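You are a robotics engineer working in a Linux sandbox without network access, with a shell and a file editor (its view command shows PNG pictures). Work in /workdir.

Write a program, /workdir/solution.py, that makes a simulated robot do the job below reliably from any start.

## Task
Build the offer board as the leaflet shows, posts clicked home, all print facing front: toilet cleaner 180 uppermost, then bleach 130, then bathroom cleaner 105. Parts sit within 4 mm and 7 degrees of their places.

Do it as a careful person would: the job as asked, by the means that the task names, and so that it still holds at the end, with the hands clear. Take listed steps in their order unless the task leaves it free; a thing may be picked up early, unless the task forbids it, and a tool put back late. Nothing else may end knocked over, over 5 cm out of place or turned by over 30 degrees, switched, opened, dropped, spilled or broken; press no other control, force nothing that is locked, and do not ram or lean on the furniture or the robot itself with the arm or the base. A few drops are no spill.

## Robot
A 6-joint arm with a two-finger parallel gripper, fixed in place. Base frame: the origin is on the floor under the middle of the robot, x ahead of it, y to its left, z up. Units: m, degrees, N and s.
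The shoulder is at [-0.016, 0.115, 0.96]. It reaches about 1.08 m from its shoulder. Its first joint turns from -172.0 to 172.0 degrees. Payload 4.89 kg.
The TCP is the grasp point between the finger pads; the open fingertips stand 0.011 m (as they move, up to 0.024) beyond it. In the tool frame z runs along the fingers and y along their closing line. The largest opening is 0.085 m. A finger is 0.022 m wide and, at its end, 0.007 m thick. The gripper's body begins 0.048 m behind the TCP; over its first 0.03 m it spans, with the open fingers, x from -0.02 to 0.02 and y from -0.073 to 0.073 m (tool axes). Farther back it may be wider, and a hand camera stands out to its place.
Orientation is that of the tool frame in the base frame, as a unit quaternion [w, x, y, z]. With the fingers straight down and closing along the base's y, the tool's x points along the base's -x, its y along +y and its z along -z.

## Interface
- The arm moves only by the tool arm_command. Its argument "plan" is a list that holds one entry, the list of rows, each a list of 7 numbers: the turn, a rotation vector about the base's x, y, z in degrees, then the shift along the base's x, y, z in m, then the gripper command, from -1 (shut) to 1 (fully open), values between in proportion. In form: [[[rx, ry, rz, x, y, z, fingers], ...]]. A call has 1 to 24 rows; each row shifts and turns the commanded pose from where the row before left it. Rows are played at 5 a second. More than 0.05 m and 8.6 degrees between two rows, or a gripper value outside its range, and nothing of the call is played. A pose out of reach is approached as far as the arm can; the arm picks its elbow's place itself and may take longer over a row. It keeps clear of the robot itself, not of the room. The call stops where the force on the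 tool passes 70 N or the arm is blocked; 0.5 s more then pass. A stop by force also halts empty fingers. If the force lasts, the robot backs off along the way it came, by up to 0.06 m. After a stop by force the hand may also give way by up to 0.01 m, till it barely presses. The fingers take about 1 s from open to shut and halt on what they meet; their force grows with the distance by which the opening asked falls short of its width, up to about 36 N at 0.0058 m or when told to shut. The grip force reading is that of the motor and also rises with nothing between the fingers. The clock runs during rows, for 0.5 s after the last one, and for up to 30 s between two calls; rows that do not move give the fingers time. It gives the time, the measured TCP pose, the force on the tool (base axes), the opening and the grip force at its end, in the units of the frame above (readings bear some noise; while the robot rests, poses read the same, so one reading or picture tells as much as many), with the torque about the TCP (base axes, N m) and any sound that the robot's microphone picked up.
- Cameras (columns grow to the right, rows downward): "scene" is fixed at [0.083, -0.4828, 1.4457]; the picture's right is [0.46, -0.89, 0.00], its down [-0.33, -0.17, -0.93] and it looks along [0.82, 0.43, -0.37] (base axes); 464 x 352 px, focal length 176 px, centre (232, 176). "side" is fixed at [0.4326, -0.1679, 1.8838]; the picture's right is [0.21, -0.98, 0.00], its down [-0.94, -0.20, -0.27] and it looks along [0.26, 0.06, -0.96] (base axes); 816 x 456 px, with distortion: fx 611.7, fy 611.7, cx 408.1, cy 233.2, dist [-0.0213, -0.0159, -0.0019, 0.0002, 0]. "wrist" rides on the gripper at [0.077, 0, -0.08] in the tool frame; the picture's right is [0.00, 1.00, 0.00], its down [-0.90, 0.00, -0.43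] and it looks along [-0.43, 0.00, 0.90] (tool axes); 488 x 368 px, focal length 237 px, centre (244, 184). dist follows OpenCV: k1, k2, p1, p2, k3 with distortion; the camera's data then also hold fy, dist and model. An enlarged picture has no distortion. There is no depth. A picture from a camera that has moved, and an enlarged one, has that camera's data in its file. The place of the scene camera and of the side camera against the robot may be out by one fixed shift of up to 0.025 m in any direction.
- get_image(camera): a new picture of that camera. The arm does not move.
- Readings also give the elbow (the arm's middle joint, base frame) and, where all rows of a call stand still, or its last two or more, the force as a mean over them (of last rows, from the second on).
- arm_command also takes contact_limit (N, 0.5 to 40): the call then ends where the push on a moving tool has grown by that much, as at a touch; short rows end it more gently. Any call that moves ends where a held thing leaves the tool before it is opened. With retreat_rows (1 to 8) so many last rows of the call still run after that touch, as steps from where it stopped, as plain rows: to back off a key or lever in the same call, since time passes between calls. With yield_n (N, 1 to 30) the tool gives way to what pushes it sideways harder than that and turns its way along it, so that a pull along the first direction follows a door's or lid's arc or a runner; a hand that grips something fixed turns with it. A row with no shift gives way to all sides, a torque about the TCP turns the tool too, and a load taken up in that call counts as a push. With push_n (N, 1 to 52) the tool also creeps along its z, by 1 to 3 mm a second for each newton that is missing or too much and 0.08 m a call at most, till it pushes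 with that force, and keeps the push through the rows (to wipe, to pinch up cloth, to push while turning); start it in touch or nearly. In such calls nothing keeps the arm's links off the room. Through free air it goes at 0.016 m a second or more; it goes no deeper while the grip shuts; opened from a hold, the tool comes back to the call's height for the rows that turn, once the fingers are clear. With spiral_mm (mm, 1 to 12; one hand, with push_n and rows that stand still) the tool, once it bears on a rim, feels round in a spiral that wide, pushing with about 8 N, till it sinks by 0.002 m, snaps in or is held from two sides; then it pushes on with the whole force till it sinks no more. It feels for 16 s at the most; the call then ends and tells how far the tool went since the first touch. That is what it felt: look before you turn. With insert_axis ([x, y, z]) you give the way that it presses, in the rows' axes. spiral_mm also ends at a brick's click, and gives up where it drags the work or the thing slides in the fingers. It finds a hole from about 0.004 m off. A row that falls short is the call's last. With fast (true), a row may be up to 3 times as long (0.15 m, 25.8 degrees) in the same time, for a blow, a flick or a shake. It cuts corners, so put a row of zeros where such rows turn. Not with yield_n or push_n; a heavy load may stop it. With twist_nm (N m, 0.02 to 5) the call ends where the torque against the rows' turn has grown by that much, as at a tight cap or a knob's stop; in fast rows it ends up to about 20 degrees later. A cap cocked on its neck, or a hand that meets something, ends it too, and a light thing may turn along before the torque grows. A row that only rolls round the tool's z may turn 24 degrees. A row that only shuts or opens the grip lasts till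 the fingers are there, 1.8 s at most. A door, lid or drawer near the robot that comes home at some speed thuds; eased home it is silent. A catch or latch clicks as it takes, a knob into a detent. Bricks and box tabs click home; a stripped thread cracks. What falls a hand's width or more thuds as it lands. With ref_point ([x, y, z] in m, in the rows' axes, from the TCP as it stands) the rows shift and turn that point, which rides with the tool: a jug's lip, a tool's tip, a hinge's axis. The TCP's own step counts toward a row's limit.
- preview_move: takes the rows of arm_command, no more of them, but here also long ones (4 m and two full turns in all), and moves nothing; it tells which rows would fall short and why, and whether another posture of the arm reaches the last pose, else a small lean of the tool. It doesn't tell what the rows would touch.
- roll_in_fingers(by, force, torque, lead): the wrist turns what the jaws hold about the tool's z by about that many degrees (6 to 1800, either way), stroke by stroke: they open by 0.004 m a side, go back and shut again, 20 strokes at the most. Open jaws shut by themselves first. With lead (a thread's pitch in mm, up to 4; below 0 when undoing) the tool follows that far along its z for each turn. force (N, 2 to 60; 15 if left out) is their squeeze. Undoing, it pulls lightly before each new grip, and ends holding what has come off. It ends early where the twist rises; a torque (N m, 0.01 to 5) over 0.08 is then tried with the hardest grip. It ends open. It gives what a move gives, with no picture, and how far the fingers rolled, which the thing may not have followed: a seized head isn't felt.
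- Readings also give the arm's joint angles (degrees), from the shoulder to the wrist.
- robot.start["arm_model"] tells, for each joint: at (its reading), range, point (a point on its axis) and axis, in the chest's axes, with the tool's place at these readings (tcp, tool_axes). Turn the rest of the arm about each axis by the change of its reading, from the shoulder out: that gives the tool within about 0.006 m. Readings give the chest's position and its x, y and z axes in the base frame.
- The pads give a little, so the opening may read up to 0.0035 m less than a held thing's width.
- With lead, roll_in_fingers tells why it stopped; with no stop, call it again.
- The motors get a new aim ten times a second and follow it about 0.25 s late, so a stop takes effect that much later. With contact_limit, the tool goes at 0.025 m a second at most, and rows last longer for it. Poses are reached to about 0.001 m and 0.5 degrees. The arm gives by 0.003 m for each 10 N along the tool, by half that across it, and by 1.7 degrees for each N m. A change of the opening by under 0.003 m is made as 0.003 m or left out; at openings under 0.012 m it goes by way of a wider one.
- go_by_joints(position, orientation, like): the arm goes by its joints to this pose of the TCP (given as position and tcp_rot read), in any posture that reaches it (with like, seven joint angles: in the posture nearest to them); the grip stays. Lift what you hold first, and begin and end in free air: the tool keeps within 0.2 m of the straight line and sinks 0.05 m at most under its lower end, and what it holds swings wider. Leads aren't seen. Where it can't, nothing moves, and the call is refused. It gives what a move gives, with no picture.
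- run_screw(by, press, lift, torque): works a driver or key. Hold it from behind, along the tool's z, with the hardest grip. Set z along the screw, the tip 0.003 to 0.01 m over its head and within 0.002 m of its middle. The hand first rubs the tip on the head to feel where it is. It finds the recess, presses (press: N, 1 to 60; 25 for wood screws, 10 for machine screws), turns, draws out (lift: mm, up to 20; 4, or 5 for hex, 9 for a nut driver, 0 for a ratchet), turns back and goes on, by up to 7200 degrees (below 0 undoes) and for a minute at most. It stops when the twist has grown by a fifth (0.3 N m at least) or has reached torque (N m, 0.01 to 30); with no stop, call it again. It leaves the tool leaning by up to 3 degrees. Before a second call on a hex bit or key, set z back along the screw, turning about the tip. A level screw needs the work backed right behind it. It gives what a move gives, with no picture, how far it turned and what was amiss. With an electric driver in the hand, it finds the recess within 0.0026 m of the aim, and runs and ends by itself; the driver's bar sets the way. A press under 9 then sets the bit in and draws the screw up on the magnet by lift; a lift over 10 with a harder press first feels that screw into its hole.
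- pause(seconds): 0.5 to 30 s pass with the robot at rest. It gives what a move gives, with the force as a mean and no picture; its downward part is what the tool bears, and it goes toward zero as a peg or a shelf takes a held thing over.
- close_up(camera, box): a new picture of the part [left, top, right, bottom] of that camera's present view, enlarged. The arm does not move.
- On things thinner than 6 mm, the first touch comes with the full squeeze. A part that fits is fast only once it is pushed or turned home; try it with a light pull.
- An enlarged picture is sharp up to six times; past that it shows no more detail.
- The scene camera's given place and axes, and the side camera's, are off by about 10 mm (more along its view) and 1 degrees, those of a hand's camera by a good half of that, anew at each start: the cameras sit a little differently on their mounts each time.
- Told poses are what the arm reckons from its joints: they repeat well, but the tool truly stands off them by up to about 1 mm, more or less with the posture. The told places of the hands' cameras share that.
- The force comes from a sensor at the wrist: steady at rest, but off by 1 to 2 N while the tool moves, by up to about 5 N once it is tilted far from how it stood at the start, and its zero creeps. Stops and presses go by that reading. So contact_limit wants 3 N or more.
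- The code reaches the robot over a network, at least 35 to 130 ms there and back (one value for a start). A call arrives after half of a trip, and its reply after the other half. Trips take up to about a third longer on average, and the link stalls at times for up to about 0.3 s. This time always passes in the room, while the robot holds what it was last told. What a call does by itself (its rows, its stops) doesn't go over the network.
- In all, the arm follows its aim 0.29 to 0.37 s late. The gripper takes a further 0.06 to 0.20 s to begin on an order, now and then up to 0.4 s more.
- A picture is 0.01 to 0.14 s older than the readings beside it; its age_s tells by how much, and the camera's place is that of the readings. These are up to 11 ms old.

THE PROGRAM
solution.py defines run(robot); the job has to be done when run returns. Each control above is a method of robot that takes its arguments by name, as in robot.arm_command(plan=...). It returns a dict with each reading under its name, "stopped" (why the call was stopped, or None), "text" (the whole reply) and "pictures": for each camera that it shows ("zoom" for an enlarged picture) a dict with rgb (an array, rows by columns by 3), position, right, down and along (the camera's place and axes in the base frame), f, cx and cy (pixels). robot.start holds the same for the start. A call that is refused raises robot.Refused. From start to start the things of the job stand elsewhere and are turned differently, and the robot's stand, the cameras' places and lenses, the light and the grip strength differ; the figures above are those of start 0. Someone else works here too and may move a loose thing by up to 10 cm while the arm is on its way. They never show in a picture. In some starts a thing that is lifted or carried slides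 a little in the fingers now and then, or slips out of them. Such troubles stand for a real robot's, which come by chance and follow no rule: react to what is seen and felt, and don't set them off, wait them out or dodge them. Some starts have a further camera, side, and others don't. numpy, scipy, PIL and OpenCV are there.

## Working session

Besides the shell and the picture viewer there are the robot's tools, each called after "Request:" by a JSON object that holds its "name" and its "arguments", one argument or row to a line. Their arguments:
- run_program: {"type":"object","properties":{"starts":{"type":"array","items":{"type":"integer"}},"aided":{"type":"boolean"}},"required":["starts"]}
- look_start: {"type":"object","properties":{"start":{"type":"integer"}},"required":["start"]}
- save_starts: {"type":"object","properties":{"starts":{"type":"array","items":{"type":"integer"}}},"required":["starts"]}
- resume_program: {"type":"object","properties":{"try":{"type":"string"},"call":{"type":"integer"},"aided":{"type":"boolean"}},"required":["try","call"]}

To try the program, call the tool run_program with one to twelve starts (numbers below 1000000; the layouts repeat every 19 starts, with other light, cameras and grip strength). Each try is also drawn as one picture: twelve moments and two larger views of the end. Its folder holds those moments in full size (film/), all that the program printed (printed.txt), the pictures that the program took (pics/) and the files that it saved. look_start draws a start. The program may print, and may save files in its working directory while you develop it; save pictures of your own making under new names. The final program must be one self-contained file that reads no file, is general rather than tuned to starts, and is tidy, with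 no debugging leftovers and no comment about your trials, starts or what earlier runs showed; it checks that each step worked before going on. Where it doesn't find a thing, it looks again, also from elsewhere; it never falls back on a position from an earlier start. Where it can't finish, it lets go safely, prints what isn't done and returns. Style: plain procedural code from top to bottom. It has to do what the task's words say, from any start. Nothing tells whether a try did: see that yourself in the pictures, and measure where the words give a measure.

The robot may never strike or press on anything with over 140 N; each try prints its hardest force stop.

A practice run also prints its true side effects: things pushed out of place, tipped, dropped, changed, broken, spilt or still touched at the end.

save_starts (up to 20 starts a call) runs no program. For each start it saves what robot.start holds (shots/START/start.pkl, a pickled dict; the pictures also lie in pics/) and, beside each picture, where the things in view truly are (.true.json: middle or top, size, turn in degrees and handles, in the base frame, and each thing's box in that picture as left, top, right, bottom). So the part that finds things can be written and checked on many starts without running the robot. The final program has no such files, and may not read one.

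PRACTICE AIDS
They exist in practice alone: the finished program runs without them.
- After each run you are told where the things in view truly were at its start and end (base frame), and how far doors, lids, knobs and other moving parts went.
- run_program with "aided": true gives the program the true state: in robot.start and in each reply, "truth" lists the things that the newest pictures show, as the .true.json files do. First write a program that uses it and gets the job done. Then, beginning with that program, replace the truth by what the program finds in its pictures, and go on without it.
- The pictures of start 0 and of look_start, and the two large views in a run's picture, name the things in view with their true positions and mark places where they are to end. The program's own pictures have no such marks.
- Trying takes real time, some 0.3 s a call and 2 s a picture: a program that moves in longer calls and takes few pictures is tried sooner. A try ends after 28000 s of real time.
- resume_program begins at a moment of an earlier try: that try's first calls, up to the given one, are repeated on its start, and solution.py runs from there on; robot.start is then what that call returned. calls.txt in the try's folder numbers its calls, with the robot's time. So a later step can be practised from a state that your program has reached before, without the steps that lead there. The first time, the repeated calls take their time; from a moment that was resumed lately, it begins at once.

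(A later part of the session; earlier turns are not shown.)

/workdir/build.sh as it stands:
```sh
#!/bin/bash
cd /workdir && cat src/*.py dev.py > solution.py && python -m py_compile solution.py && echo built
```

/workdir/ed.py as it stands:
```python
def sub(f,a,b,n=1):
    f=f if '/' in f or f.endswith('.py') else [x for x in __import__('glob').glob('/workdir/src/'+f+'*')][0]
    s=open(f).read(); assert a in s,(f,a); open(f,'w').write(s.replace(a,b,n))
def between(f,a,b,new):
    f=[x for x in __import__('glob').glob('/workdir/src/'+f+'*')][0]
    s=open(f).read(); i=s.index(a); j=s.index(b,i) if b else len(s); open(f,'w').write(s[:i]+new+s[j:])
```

```bash
cd /workdir && cat src/60_grip* src/70_handle*
```

```text
# ---------------------------------------------------------------- choosing a grip and a place

X, Y, Z = np.eye(3)
STANDOFF, HOVER, LIFT = 0.06, 0.03, 0.035

# Where the pads can pinch each kind of part: the point, the closing line, the width and a cost.
GRIP_SITES = {
    "post": [((0, 0, z), axis, width, cost + extra) for z, cost in ((0.19, 0), (0.15, 0.1), (0.11, 0.2), (0.07, 1))
             for axis, width, extra in ((Y, 0.024, 0), (X, 0.016, 0.2))],
    "panel": [((0, side * y, 0.032), X, 0.004, cost) for y, cost in ((0.018, 0), (0.03, 0.3)) for side in (1, -1)]
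    + [((-0.0265, y, 0.005), Z, 0.01, 2 + 10 * y) for y in (0.025, 0.05, 0.0)],
    "tile": [((0, 0, z), X, 0.004, cost) for z, cost in ((0.03, 0), (0.034, 0.3), (0.015, 2))]
    + [((0, 0, z), Y, 0.026, cost) for z, cost in ((0.03, 2), (0.022, 2.1), (0.01, 2.5))] + [((0, 0, 0.02), Z, 0.04, 3)],
    "header": [((0, y, 0.027), X, 0.004, 0) for y in (0.034, -0.034)]
    + [((0, 0, z), Y, 0.032, 1) for z in (0.0495, 0.055)] + [((0, y, 0.02), Z, 0.04, 3) for y in (0.034, -0.034)],
    "cap": [((0, 0, z) + along * np.cross(Z, axis), axis, width, cost + extra + 60 * abs(along))
            for axis, width, cost in ((Y, 0.032, 0), (X, 0.024, 0.1)) for z, extra in ((0.011, 0), (0.017, 0.8))
            for along in (0, 0.008, -0.008)] + [((0, 0, 0.008), Z, 0.016, 2)],
    "star": [((0, 0, 0.054), X, 0.004, 0)] + [((0, 0, 0.044), apply(turn(x=a), Y), 0.058, 1) for a in (15, -15)]
    + [((0, 0, 0.044), apply(turn(x=a), Y), 0.058, 2) for a in (45, -45)],
}
LEANS = sorted({*range(-30, 31, 5), *range(-180, 180, 15)})
# The ways in which a part may be laid down between two grips.
LAYS = {"post": [turn(y=90)], "panel": [turn()], "header": [turn(y=83)], "tile": [turn(y=90)],
        "cap": [turn(), turn(y=90), turn(x=90)], "star": [turn(y=90)]}


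@cache
def all_grips(kind):
    """The ways to hold a kind of part, cheapest first. Each has the tool's pose in the part's axes."""
    grips = []
    for (point, axis, width, cost), side, lean in product(GRIP_SITES[kind], (1, -1), LEANS):
        straight = X if axis[2] > 0.99 else np.cross(axis, X) if abs(axis[0]) < 0.5 else -Z
        frame = shift(*point)
        frame[:3, :3] = np.c_[np.cross(side * axis, straight), side * axis, straight]
        tool = frame @ turn(y=lean) @ shift(z=0.007 - fingertip(width))
        if gap(placed(tool, hand_boxes(width + 0.005)), SHAPES[kind].boxes) > 0.0015:
            foot = apply(inverse(tool @ job.mount), np.zeros(3))
            unseen = not -0.7 < foot[1] / max(foot[2], 0.01) < 0.3
            grips.append(SimpleNamespace(tool=tool, point=np.array(point), width=width,
                                         cost=cost + min(abs(lean), 90) / 60 + 0.5 * unseen))
    return sorted(grips, key=lambda grip: grip.cost)


def off_the_floor(part, grip):
    """The grip raised till its shut pads clear the floor; None if they would then miss the part."""
    pads = corners(placed(part.pose @ grip.tool, hand_boxes(grip.width)[:2])).reshape(-1, 3)
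    rise = max((level_at(pads) + 0.0006 - pads[:, 2]).max(), 0)
    point = apply(part.pose, grip.point)
    if pads[:, 2].reshape(2, -1).min(1).max() + rise > point[2] - 0.0008 and rise > 0:
        return None
    overhang = np.linalg.norm((middle_of(part, part.pose) - point)[:2])
    return SimpleNamespace(tool=inverse(part.pose) @ shift(z=rise) @ part.pose @ grip.tool, width=grip.width,
                           cost=grip.cost + 50 * rise + 10 * overhang)


def crowding(tools, opening, things):
    """A cost for how near the robot comes to things at these tool poses; infinite if it can't go."""
    hand = hand_boxes(opening)
    fingers = joined(*[placed(tool, hand[:6]) for tool in tools])
    closest = gap(fingers, things)
    if closest < 0.0003:
        return np.inf
    body = clearance(tools, hand[6:], things)
    if body < 0.003:
        return np.inf
    beside = gap(placed(shift(z=0.005), fingers), things)
    return 100 * max(0.012 - body, 0) + 200 * max(0.004 - beside, 0) + 300 * max(0.002 - closest, 0)


def picking_cost(part, grip, things):
    """The cost of taking the part with the grip, and the best opening for it."""
    tool = part.pose @ grip.tool
    if tool[2, 2] > 0.05 or joints_for(shift(z=LIFT + 0.015) @ tool) is None:
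        return np.inf, 0.0
    way = [tool @ shift(z=-back) for back in (0.0, 0.02, 0.04, STANDOFF)]
    options = []
    for play_room, cost in ((0.012, 0), (0.008, 0.1), (0.005, 0.4), (0.003, 1)):
        opening = min(grip.width + 2 * play_room, FULL_OPENING)
        if gap(placed(grip.tool, hand_boxes(opening)), part.shape.boxes) > 0.002:
            options.append((cost + crowding(way, opening, things), opening))
            if options[-1][0] < 0.2:
                break
    return min(options, default=(np.inf, 0.0))


def new_place(parent, seat, entry, cost, final=False):
    """A seat in the parent's axes, or else in the base frame."""
    return SimpleNamespace(parent=parent, seat=seat, entry=entry, cost=cost, final=final)


def pose_of(place):
    return place.parent.pose @ place.seat if place.parent else place.seat


def seats_of(part):
    """Posts and caps have no front, so they go in either way round."""
    return [part.seat, part.seat @ turn(z=180)] if part.kind in ("post", "cap") else [part.seat]


def final_places(part):
    return [new_place(part.parent, seat, part.entry, 0, True) for seat in seats_of(part)]


def open_places(part):
    """Free places on the tray in front of the base, the roomiest for each way of lying there."""
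    things, places = joined(placed(job.tray, TRAY[1:]), part_boxes(part)), []
    spots = np.array([(x, y, 0) for x in (-0.16, -0.13, -0.1) for y in np.arange(-0.12, 0.38, 0.025)])
    for lay, yaw in product(LAYS[part.kind], range(0, 360, 45)):
        rotation = (job.tray @ turn(z=yaw) @ lay)[:3, :3]
        options = []
        for pose in laid_down(part.shape, with_middles(part.shape, rotation, apply(job.tray, spots))):
            room = gap(placed(pose, part.shape.boxes), things, 0.06)
            reach = apply(inverse(job.tray), points_of(part, pose))
            if room > 0.01 and reach[:, 0].min() > -0.195 and reach[:, 1].max() < 0.4 and reach[:, 2].min() < TRAY_TOP + 0.002:
                cost = 2 + 3 * (lay[2, 2] < 0.5) + 30 * (0.06 - room) + abs(reach[:, 1].mean())
                options.append(new_place(None, pose, 0.0, cost))
        places += sorted(options, key=lambda place: place.cost)[:2]
    return places


def edge_places(panel):
    """Places at the table's front edge where a panel, held by its ledge, tips onto its foot when let go."""
    things, places = joined(placed(job.tray, TRAY[1:]), part_boxes(panel)), []
    for (x, z, cost), y in product(((-0.181, TRAY_TOP, 3), (-0.218, TABLE_TOP, 6)), np.arange(-0.45, 0.46, 0.05)):
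        upright = job.tray @ shift(x, y, z)
        tilted = upright @ shift(x=0.002) @ turn(y=27) @ shift(x=-0.002)
        room = min(gap(placed(pose, panel.shape.boxes), things) for pose in (upright, tilted))
        if room > 0.008 and (z == TABLE_TOP or abs(y) < 0.33):
            places.append(new_place(None, tilted, 0.0, cost + 50 * (0.03 - room) + abs(y - 0.25)))
    return places


def halfway_places(part):
    """Places where the part can be left for a new grip: holders, its seat turned round, the tray."""
    held = [new_place(None, seat @ turn(z=yaw), HOLDER_DEPTHS[part.kind], yaw / 360 + distance(seat, job.tool))
            for seat in free_holders(part) for yaw in (0, 180)]
    if part.kind in ("header", "star") and part is job.wanted:
        held.append(new_place(part.parent, part.seat @ turn(z=180), part.entry, 1.5))
    if part.kind == "panel":
        held += edge_places(part)
    return [place for place in held if part.pose is None or job.held
            or distance(pose_of(place), part.pose) > 0.01] + open_places(part)


def release_opening(grip):
    return grip.width + (0.003 if grip.width < 0.005 else 0.005)


def placing_cost(place, grip, things):
    """The cost of lowering a part to the place with this grip, and of leaving it there."""
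    tool, rise = pose_of(place) @ grip.tool, place.entry + HOVER
    if tool[2, 2] > 0.05:
        return np.inf
    way = [shift(z=z) @ tool for z in np.linspace(0, rise, 2 + int(rise / 0.04))] + [drawn_back(tool, STANDOFF)]
    camera_at_the_back = 0.3 * max(tool[0, 0], 0)
    return place.cost + camera_at_the_back + crowding(way, release_opening(grip), things)


def best_move(part, places, things, whim=0.0):
    """The cheapest way to take the part to one of the places, or None. Whim varies the choice."""
    best, places = None, sorted(places, key=lambda place: place.cost)
    for grip in all_grips(part.kind) if places else []:
        if best and grip.cost + places[0].cost >= best.cost:
            break
        grip = off_the_floor(part, grip) if (part.pose @ grip.tool)[2, 2] < 0.05 else None
        if grip is None:
            continue
        picking, opening = picking_cost(part, grip, things)
        picking += grip.cost + whim * job.random.random()
        for place in places:
            bound = best.cost if best else np.inf
            cost = picking + placing_cost(place, grip, things) if picking + place.cost < bound else np.inf
            if cost < bound:
                best = SimpleNamespace(grip=grip, opening=opening, place=place, cost=cost)
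    return best


# ---------------------------------------------------------------- taking and fitting one part

# Sideways offsets (mm) that are tried in turn when a part does not go in.
SEARCH = [(0, 0), (1.3, 0), (-1.3, 0), (0, 1.5), (0, -1.5), (1.3, 1.5), (-1.3, -1.5), (1.3, -1.5), (-1.3, 1.5)]
FROM_ABOVE = [turn()] + [turn(x=lean, z=0) @ turn(z=yaw) for lean in (0, -15, -30) for yaw in (90, -90)]
FROM_THE_FRONT = [turn(y=-pitch) for pitch in (45, 40, 50, 55)]


def confirm_before_grip(part):
    """Corrects the part's pose by a look from just over it; it must not have been moved."""
    view = snap(points_of(part, part.pose), 0.025)
    inks = [unexplained(part, view)]
    fit = rated_fit(part, part.pose, [view], inks, (2, 2, 0.5, 0.3, 0.3, 1.5))
    other = rated_fit(part, part.pose, [view], inks, (12, 12, 0.5, 0.3, 0.3, 4))
    trace("before grip", fit.support, fit.contrast, fit.score, inverse(part.pose) @ fit.pose, "other", other.score, inverse(part.pose) @ other.pose)
    keep("before", part, [view])
    moved = distance(other.pose, fit.pose) > 0.003 and other.score > 1.25 * fit.score + 1
    if not fit.good or moved or distance(fit.pose, part.pose) > 0.005:
        raise Setback("it is no longer where it was")
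    part.pose = resting(part, fit.pose)


def pick(part, move):
    """Takes the part and lifts it."""
    grip, job.move, job.asked_opening = move.grip, move, move.opening
    travel(part.pose @ grip.tool @ shift(z=-STANDOFF))
    confirm_before_grip(part)
    tool = part.pose @ grip.tool
    feel_to(tool @ inverse(job.tool) @ job.aim, 6)
    set_fingers(0.0)
    trace("gripped", job.opening, job.force, inverse(tool) @ job.tool)
    if not max(grip.width - 0.004, 0.002) < job.opening < grip.width + 0.003:
        set_fingers(move.opening)
        raise Setback("the fingers did not close on it as expected")
    job.in_hand = shift(*(inverse(job.tool) @ tool)[:3, 3] * (1, 0, 1)) @ inverse(grip.tool)
    job.held, part.clicked = part, False
    get_clear(LIFT)


def measure_in_hand(view):
    """Finds how the held part sits in the fingers; it may have slid down and turned."""
    part, pose, things = job.held, view.tool @ job.in_hand, solids()
    pivot = view.tool @ shift(z=fingertip(job.opening) - 0.007)
    firm = fit_shape(part.shape, pose, [view], (0.6, 0.6, 0.8, 0.4, 0.7, 0.4), things, pivot)
    seeds = [shift(z=-sunk) @ pivot @ turn(y=swung) @ inverse(pivot) @ pose
             for sunk, swung in product(np.arange(0, 0.025, 0.003), (0, 4, -4))]
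    fits = [fit_shape(part.shape, seed, [view], (1.3, 0.6, 1.5, 0.4, 1.8, 0.4), things, pivot) for seed in seeds]
    slid = max(fits, key=lambda fit: fit.support * min(fit.weight / max(firm.weight, 1), 1) ** 0.5)
    best = slid if slid.support > firm.support + 0.1 else firm
    trace("in hand", firm.support, firm.evidence, inverse(pose) @ firm.pose, "SLID" if best is slid else "", slid.support, slid.evidence, inverse(pose) @ slid.pose)
    keep("hand", part, [view])
    if best.support < 0.3:
        raise Setback("it does not show in the fingers as expected")
    job.in_hand = inverse(view.tool) @ best.pose


def measure_parent(parent, view):
    """Corrects the pose of what the held part goes into."""
    blockers = joined(solids(parent), placed(view.tool @ job.in_hand, job.held.shape.boxes))
    fit = fit_shape(parent.shape, parent.pose, [view], (1, 1, 0.3, 0.15, 0.15, 0.3), blockers)
    trace("parent", fit.support, fit.evidence, inverse(parent.pose) @ fit.pose)
    if fit.support > 0.4:
        move_part(parent, fit.pose)


def settle(pose):
    """Brings the held part to the pose, from a little above, again till its foot is right."""
    target = pose @ inverse(job.in_hand)
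    if angle(job.tool, target) > 0.45:
        aim = target @ inverse(job.tool) @ job.aim
    else:
        aim = shift(*(pose - job.tool @ job.in_hand)[:3, 3]) @ job.aim
    for _ in range(4):
        above = shift(z=0.005) @ aim
        if not play(line(job.aim, above, 0.005) + line(above, aim, 0.003), rest=2, contact_limit=5):
            return
        miss = (pose - job.tool @ job.in_hand)[:3, 3]
        trace("settle", miss * 1000, turn_between(job.tool, target))
        if np.linalg.norm(miss[:2]) < 0.0005:
            return
        aim = shift(*0.8 * miss) @ aim


def height_over(goal):
    return (job.tool @ job.in_hand)[2, 3] - goal[2, 3]


def press(force, free, till_click=False):
    """Pushes down in short steps, giving way sideways. True at that force, False if the hand sinks instead."""
    start = job.tool[2, 3]
    for _ in range(18):
        load = job.force - free
        if load[2] > force or (till_click and job.clicked):
            return True
        if start - job.tool[2, 3] > 0.004:
            break
        aside = np.clip(0.00012 * load[:2] * (np.abs(load[:2]) > 2), -0.001, 0.001)
        play([shift(*aside, -0.002) @ job.aim], rest=2)
        trace("press", (job.tool[2, 3] - start) * 1000, job.force - free)
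    return False


def ease_off():
    """Takes the push off without lifting the hand."""
    play(line(job.aim, shift(z=max(job.tool[2, 3] - job.aim[2, 3], 0)) @ job.aim, 0.004), rest=2)


def lower(goal, near_enough):
    """Lowers the held part till it bears. True if it got near enough to the goal's height."""
    free = job.force
    for _ in range(6):
        play(line(job.aim, shift(z=-height_over(goal) - 0.004) @ job.aim, 0.004), contact_limit=4)
        stopped_at = height_over(goal)
        trace("down", inverse(goal) @ job.tool @ job.in_hand, job.force - free)
        bears = press(2.5 if stopped_at < near_enough else 8, free)
        if height_over(goal) < (near_enough if bears else -0.002) or height_over(goal) > stopped_at - 0.001:
            break
    ease_off()
    return height_over(goal) < near_enough


def let_go(lean_forward=False):
    """Opens the fingers a little and draws them back, tipping a figure forward first if asked."""
    part, job.held = job.held, None
    part.pose, part.sure = job.tool @ job.in_hand, False
    set_fingers(release_opening(job.move.grip))
    if lean_forward:
        play(line(job.aim, shift(*-0.004 * job.base.pose[:3, 0]) @ job.aim, 0.001), rest=1)
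        part.pose = part.pose @ turn(y=-5)
    feel_to(drawn_back(job.aim, STANDOFF), 8)


def held_view(place):
    mouth = apply(pose_of(place), place.entry * UP)
    return snap(np.r_[points_of(job.held, job.tool @ job.in_hand), [mouth]], 0.02)


def put(part, place):
    """Carries the held part over the place, lines it up, lowers it in and lets go."""
    travel(shift(z=place.entry + HOVER) @ pose_of(place) @ inverse(job.in_hand))
    view = held_view(place)
    measure_in_hand(view)
    if place.parent:
        measure_parent(place.parent, view)
    goal, near_enough = pose_of(place), np.clip(place.entry / 2, 0.0035, 0.005)
    for aside in SEARCH if place.entry else SEARCH[:1]:
        settle(shift(*apply(turn(z=np.degrees(np.arctan2(goal[1, 0], goal[0, 0]))), (*np.array(aside) / 1000, place.entry + 0.004))) @ goal)
        if lower(goal, near_enough):
            break
        measure_in_hand(held_view(place))
        if height_over(goal) < near_enough or not place.entry and height_over(goal) < 0.01:
            break
    else:
        raise Setback("it does not go in")
    trace("seated", inverse(goal) @ job.tool @ job.in_hand)
    let_go(place.final and part.kind == "tile")


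def touching(point, way, turns):
    """The roomiest tool pose, turned in one of these ways, at which the shut fingers touch the point."""
    tools = []
    for axes in (levelled(job.base.pose) @ one @ DOWNWARD for one in turns):
        pads = corners(placed(axes, hand_boxes(0)[:2])).reshape(-1, 3)
        foremost = pads[pads @ way > (pads @ way).max() - 0.001].mean(0)
        tools.append(shift(*(point - foremost)) @ axes)
    return max(tools, key=lambda tool: min(clearance([tool], hand_boxes(0)[6:], obstacles()), 0.012))


def push_home(part):
    """Pushes a part down its guides with the shut fingers, a post till it clicks."""
    job.asked_opening, job.clicked = 0.0, False
    tool = touching(apply(part.pose, corners(part.shape.boxes)[..., 2].max() * UP), -UP, FROM_ABOVE)
    job.in_hand = inverse(tool) @ part.pose
    travel(shift(z=0.025) @ tool)
    play([], rest=2)
    free = job.force
    lower(goal_of(part), 0.003)
    if part.kind == "post":
        press(58, free, till_click=True)
        part.clicked = job.clicked or height_over(goal_of(part)) < 0.0005
    part.pose, part.sure = shift(z=(job.tool @ job.in_hand - part.pose)[2, 3]) @ part.pose, False
    trace("pushed", job.clicked, height_over(goal_of(part)) * 1000)
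    play(line(job.aim, shift(z=0.04) @ job.tool, 0.008), rest=1)


def confirm_after_release(part):
    """Measures the part by a look from where the hand has drawn back to."""
    view = snap(points_of(part, part.pose), 0.015)
    lean = 3 if part.kind in ("tile", "star") else 0.5
    fit = rated_fit(part, part.pose, [view], [unexplained(part, view)], (0.7, 1.2, 1, 0.5, lean, 0.7), part.pose)
    trace("left", fit.support, fit.contrast, inverse(goal_of(part)) @ fit.pose)
    keep("left", part, [view])
    if fit.good or fit.support > 0.6:
        part.pose, part.sure = fit.pose, True


def misfit(part):
    """How far the part is from its seat: sideways and upward (m), and turned (degrees)."""
    goal = min((part.parent.pose @ seat for seat in seats_of(part)), key=lambda goal: angle(goal, part.pose))
    off = part.pose[:3, 3] - goal[:3, 3]
    return np.linalg.norm(off[:2]), off[2], angle(goal, part.pose)


def is_seated(part):
    aside, high, turned = misfit(part)
    return aside < 0.003 and abs(high) < 0.0028 and turned < (12 if part.digit else 5) and (part.clicked or part.kind != "post")


def is_in_guides(part):
    aside, high, turned = misfit(part)
    return aside < 0.006 and high < part.entry - 0.003 and turned < 12
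```

```bash
cd /workdir && cat src/75_figures* src/80_main*
```

```text
# ---------------------------------------------------------------- standing the figures upright
# A figure can lean by more than is allowed in its slot, and jolts to the board make it do so.
# So all are left leaning forward, where the fingers can reach them, and are tipped back at the end.

def fitted_figures():
    return [part for part in job.parts if part.digit and part.home]


def lean_of(figure):
    """How far the figure leans back, in degrees."""
    return np.degrees(np.arcsin(figure.pose[:3, 2] @ job.base.pose[:3, 0]))


def measure_figures(figures):
    """Finds how the figures stand in their slots, by slanting views from both sides."""
    seats, views = [goal_of(figure) for figure in figures], [[] for _ in figures]
    for yaw in (40, -40):
        if go_to_view(np.mean([apply(seat, 0.02 * UP) for seat in seats], 0), yaw, 60, 0.25):
            for figure, seat, pictures in zip(figures, seats, views):
                pictures.append(snap(points_of(figure, seat)))
    for figure, seat, pictures in zip(figures, seats, views):
        fit = max((fit_shape(figure.shape, seat @ turn(y=lean), pictures, (0.7, 1, 0.7, 0.3, 2, 0.5), solids(figure), seat)
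                   for lean in (-8, -4, 0, 4, 7)), key=lambda fit: fit.support)
        keep("figure", figure, pictures) if figure is figures[-1] else None
        if fit.support > 0.35:
            figure.pose = fit.pose
        else:
            lose(figure, figure.pose)
        trace("figure", fit.support, figure)


def tip_forward(figure):
    """Drags the top of a figure forward with the shut fingers."""
    job.asked_opening, forward = 0.0, -job.base.pose[:3, 0]
    tool = touching(apply(figure.pose, 0.04 * UP) + 0.003 * forward, -UP, FROM_ABOVE[1:])
    travel(shift(z=0.025) @ tool)
    feel_to(shift(z=0.004) @ tool @ inverse(job.tool) @ job.aim, 5)
    play(line(job.aim, shift(z=-0.008) @ job.aim, 0.001), contact_limit=3)
    play(line(job.aim, shift(*0.04 * np.radians(lean_of(figure) + 4) * forward) @ job.aim, 0.001), rest=1)
    feel_to(shift(z=0.025) @ job.aim, 10)


def tip_back(figure, lean):
    """Pushes against the front of a figure with the shut fingers, slowly, till it leans back this far."""
    job.asked_opening, back = 0.0, job.base.pose[:3, 0]
    foot = levelled(goal_of(figure))
    tool = touching(apply(foot @ turn(y=lean), (-0.0028, 0, 0.032)), back, FROM_THE_FRONT)
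    travel(shift(*-0.03 * back) @ tool)
    feel_to(shift(*-0.009 * back) @ tool, 5)
    play(line(job.aim, tool @ inverse(job.tool) @ shift(*(job.aim - job.tool)[:3, 3]) @ job.tool, 0.001), rest=2, contact_limit=4)
    trace("tipped", figure.name, lean, (job.tool - tool)[:3, 3] * 1000)
    feel_to(shift(*-0.03 * back) @ job.aim, 10)


def lean_row_forward(figures):
    """Makes sure that no figure of the top row leans back, before the next panel covers it."""
    for attempt in range(4):
        measure_figures(figures)
        leaning = [figure for figure in figures if figure.home and lean_of(figure) > 1.5]
        if not leaning or attempt == 3:
            return
        for figure in leaning:
            tip_forward(figure)


def stand_figures_up():
    """Tips back the figures that lean forward, a little farther each time that they fall again."""
    measure_figures(fitted_figures())
    for lean in np.arange(1.5, 9, 1.5):
        leaning = [figure for figure in fitted_figures() if lean_of(figure) < -4]
        if not leaning:
            break
        for figure in leaning:
            tip_back(figure, lean)
        measure_figures(fitted_figures())


# ---------------------------------------------------------------- the job

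ATTEMPTS = 12


def set_down(part):
    """Frees the hand of a part: at a halfway place if one serves, else on what is right below."""
    try:
        get_clear(0.01)
        grip = SimpleNamespace(tool=inverse(job.in_hand), width=job.move.grip.width)
        cost, place = min(((placing_cost(place, grip, obstacles()), place) for place in halfway_places(part)),
                          key=lambda option: option[0], default=(np.inf, None))
        if cost < np.inf:
            put(part, place)
    except Setback as setback:
        print(f"{part.name}: {setback}")
    if job.held:
        play(line(job.aim, shift(z=job.tray[2, 3] + TRAY_TOP - job.aim[2, 3]) @ job.aim, 0.005), contact_limit=4)
        let_go()


def recover(part):
    """Brings the hand, empty, into free air after a setback."""
    job.aim, part.sure = job.tool, False
    try:
        if job.held:
            set_down(job.held)
        get_clear(0.0)
    except Setback as setback:
        print(f"{part.name}: {setback}")


def carry(part, move):
    trace("move", part, move.cost, move.grip.tool, "to", "final" if move.place.final else inverse(job.tray) @ pose_of(move.place))
    pick(part, move)
    put(part, move.place)


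def swap_with_twin(part):
    """Lets an equal loose part stand in for this one, if there is any."""
    twins = [other for other in known_parts(part) if not other.home and other.parent
             and (other.kind, other.colour, other.digit) == (part.kind, part.colour, part.digit)]
    for twin in twins[:1]:
        part.pose, part.sure, twin.pose, twin.sure = twin.pose, twin.sure, part.pose, part.sure
    return bool(twins)


def advance(part, whim):
    """One step that brings a located part nearer to its seat."""
    if is_in_guides(part):
        push_home(part)
        confirm_after_release(part)
        return
    things = obstacles(part)
    move = best_move(part, final_places(part), things, whim) or best_move(part, halfway_places(part), things, whim)
    if move is None:
        if not swap_with_twin(part):
            raise Setback("there is no way to take hold of it")
        return
    carry(part, move)
    if move.place.final:
        confirm_after_release(part)


def fit_part(part):
    """Brings one part to its seat, starting again after each setback. False if that fails."""
    job.wanted, setbacks = part, 0
    for _ in range(ATTEMPTS):
        trace("=====", part)
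        try:
            if not part.sure:
                locate(part)
            if is_seated(part):
                goal = goal_of(part)
                part.pose, part.home = goal @ shift(y=(inverse(goal) @ part.pose)[1, 3] * (part.kind == "panel")), True
                return True
            advance(part, 0.5 * setbacks)
        except Setback as setback:
            print(f"{part.name}: {setback}")
            setbacks += 1
            if part.pose is None and str(setback) == "it is nowhere to be seen":
                return False
            recover(part)
    return False


def clear_the_back():
    """Brings caps to the front that the finished board would put out of the hand's reach."""
    board = joined(*[placed(goal_of(p), p.shape.boxes) for p in job.parts if p.parent and p.kind != "cap"])
    for cap in [part for part in job.parts if part.kind == "cap"]:
        try:
            locate(cap)
            places = open_places(cap)
            later = best_move(cap, places, joined(obstacles(cap), board))
            now = best_move(cap, places, obstacles(cap))
            if now and (not later or later.cost > now.cost + 2):
                carry(cap, now)
        except Setback as setback:
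            print(f"{cap.name}: {setback}")
            recover(cap)


def prepare(robot):
    job.robot, job.held, job.wanted, job.clicked, job.refuted = robot, None, None, False, []
    note(robot.start)
    job.aim, job.asked_opening = job.tool, FULL_OPENING
    picture = robot.start["pictures"]["wrist"]
    job.mount = job.told_mount = inverse(job.tool) @ camera_pose(picture)
    job.lens = as_view(picture)
    list_parts()


def build():
    for part in job.parts:
        if part.parent and not part.home:
            checkpoint()
            if not fit_part(part):
                break
            row = [figure for figure in fitted_figures() if figure.parent is part.parent]
            if len(row) == len(SLOT_Y):
                lean_row_forward(row)
    checkpoint()
    stand_figures_up()
    go_to_view(apply(job.base.pose, (0, 0, 0.12)), 0, 55, 0.38)


def run(robot):
    prepare(robot)
    try:
        survey()
        clear_the_back()
        build()
    except (Setback, robot.Refused) as setback:
        print(f"Stopped: {setback}")
    missing = [part.name for part in job.parts if part.parent and not part.home]
    print("Not done: " + ", ".join(missing) if missing else "The offer board is built.")
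```

```bash
cd /workdir && python - <<'E'
exec(open('ed.py').read())
sub('75','for lean in np.arange(1.5, 9, 1.5):','for lean in np.arange(2.5, 8, 1.0):')
E
./build.sh; nproc; free -g
```

```text
built
2
               total        used        free      shared  buff/cache   available
Mem:               3           0           3           0           0           3
Swap:              0           0           0
```

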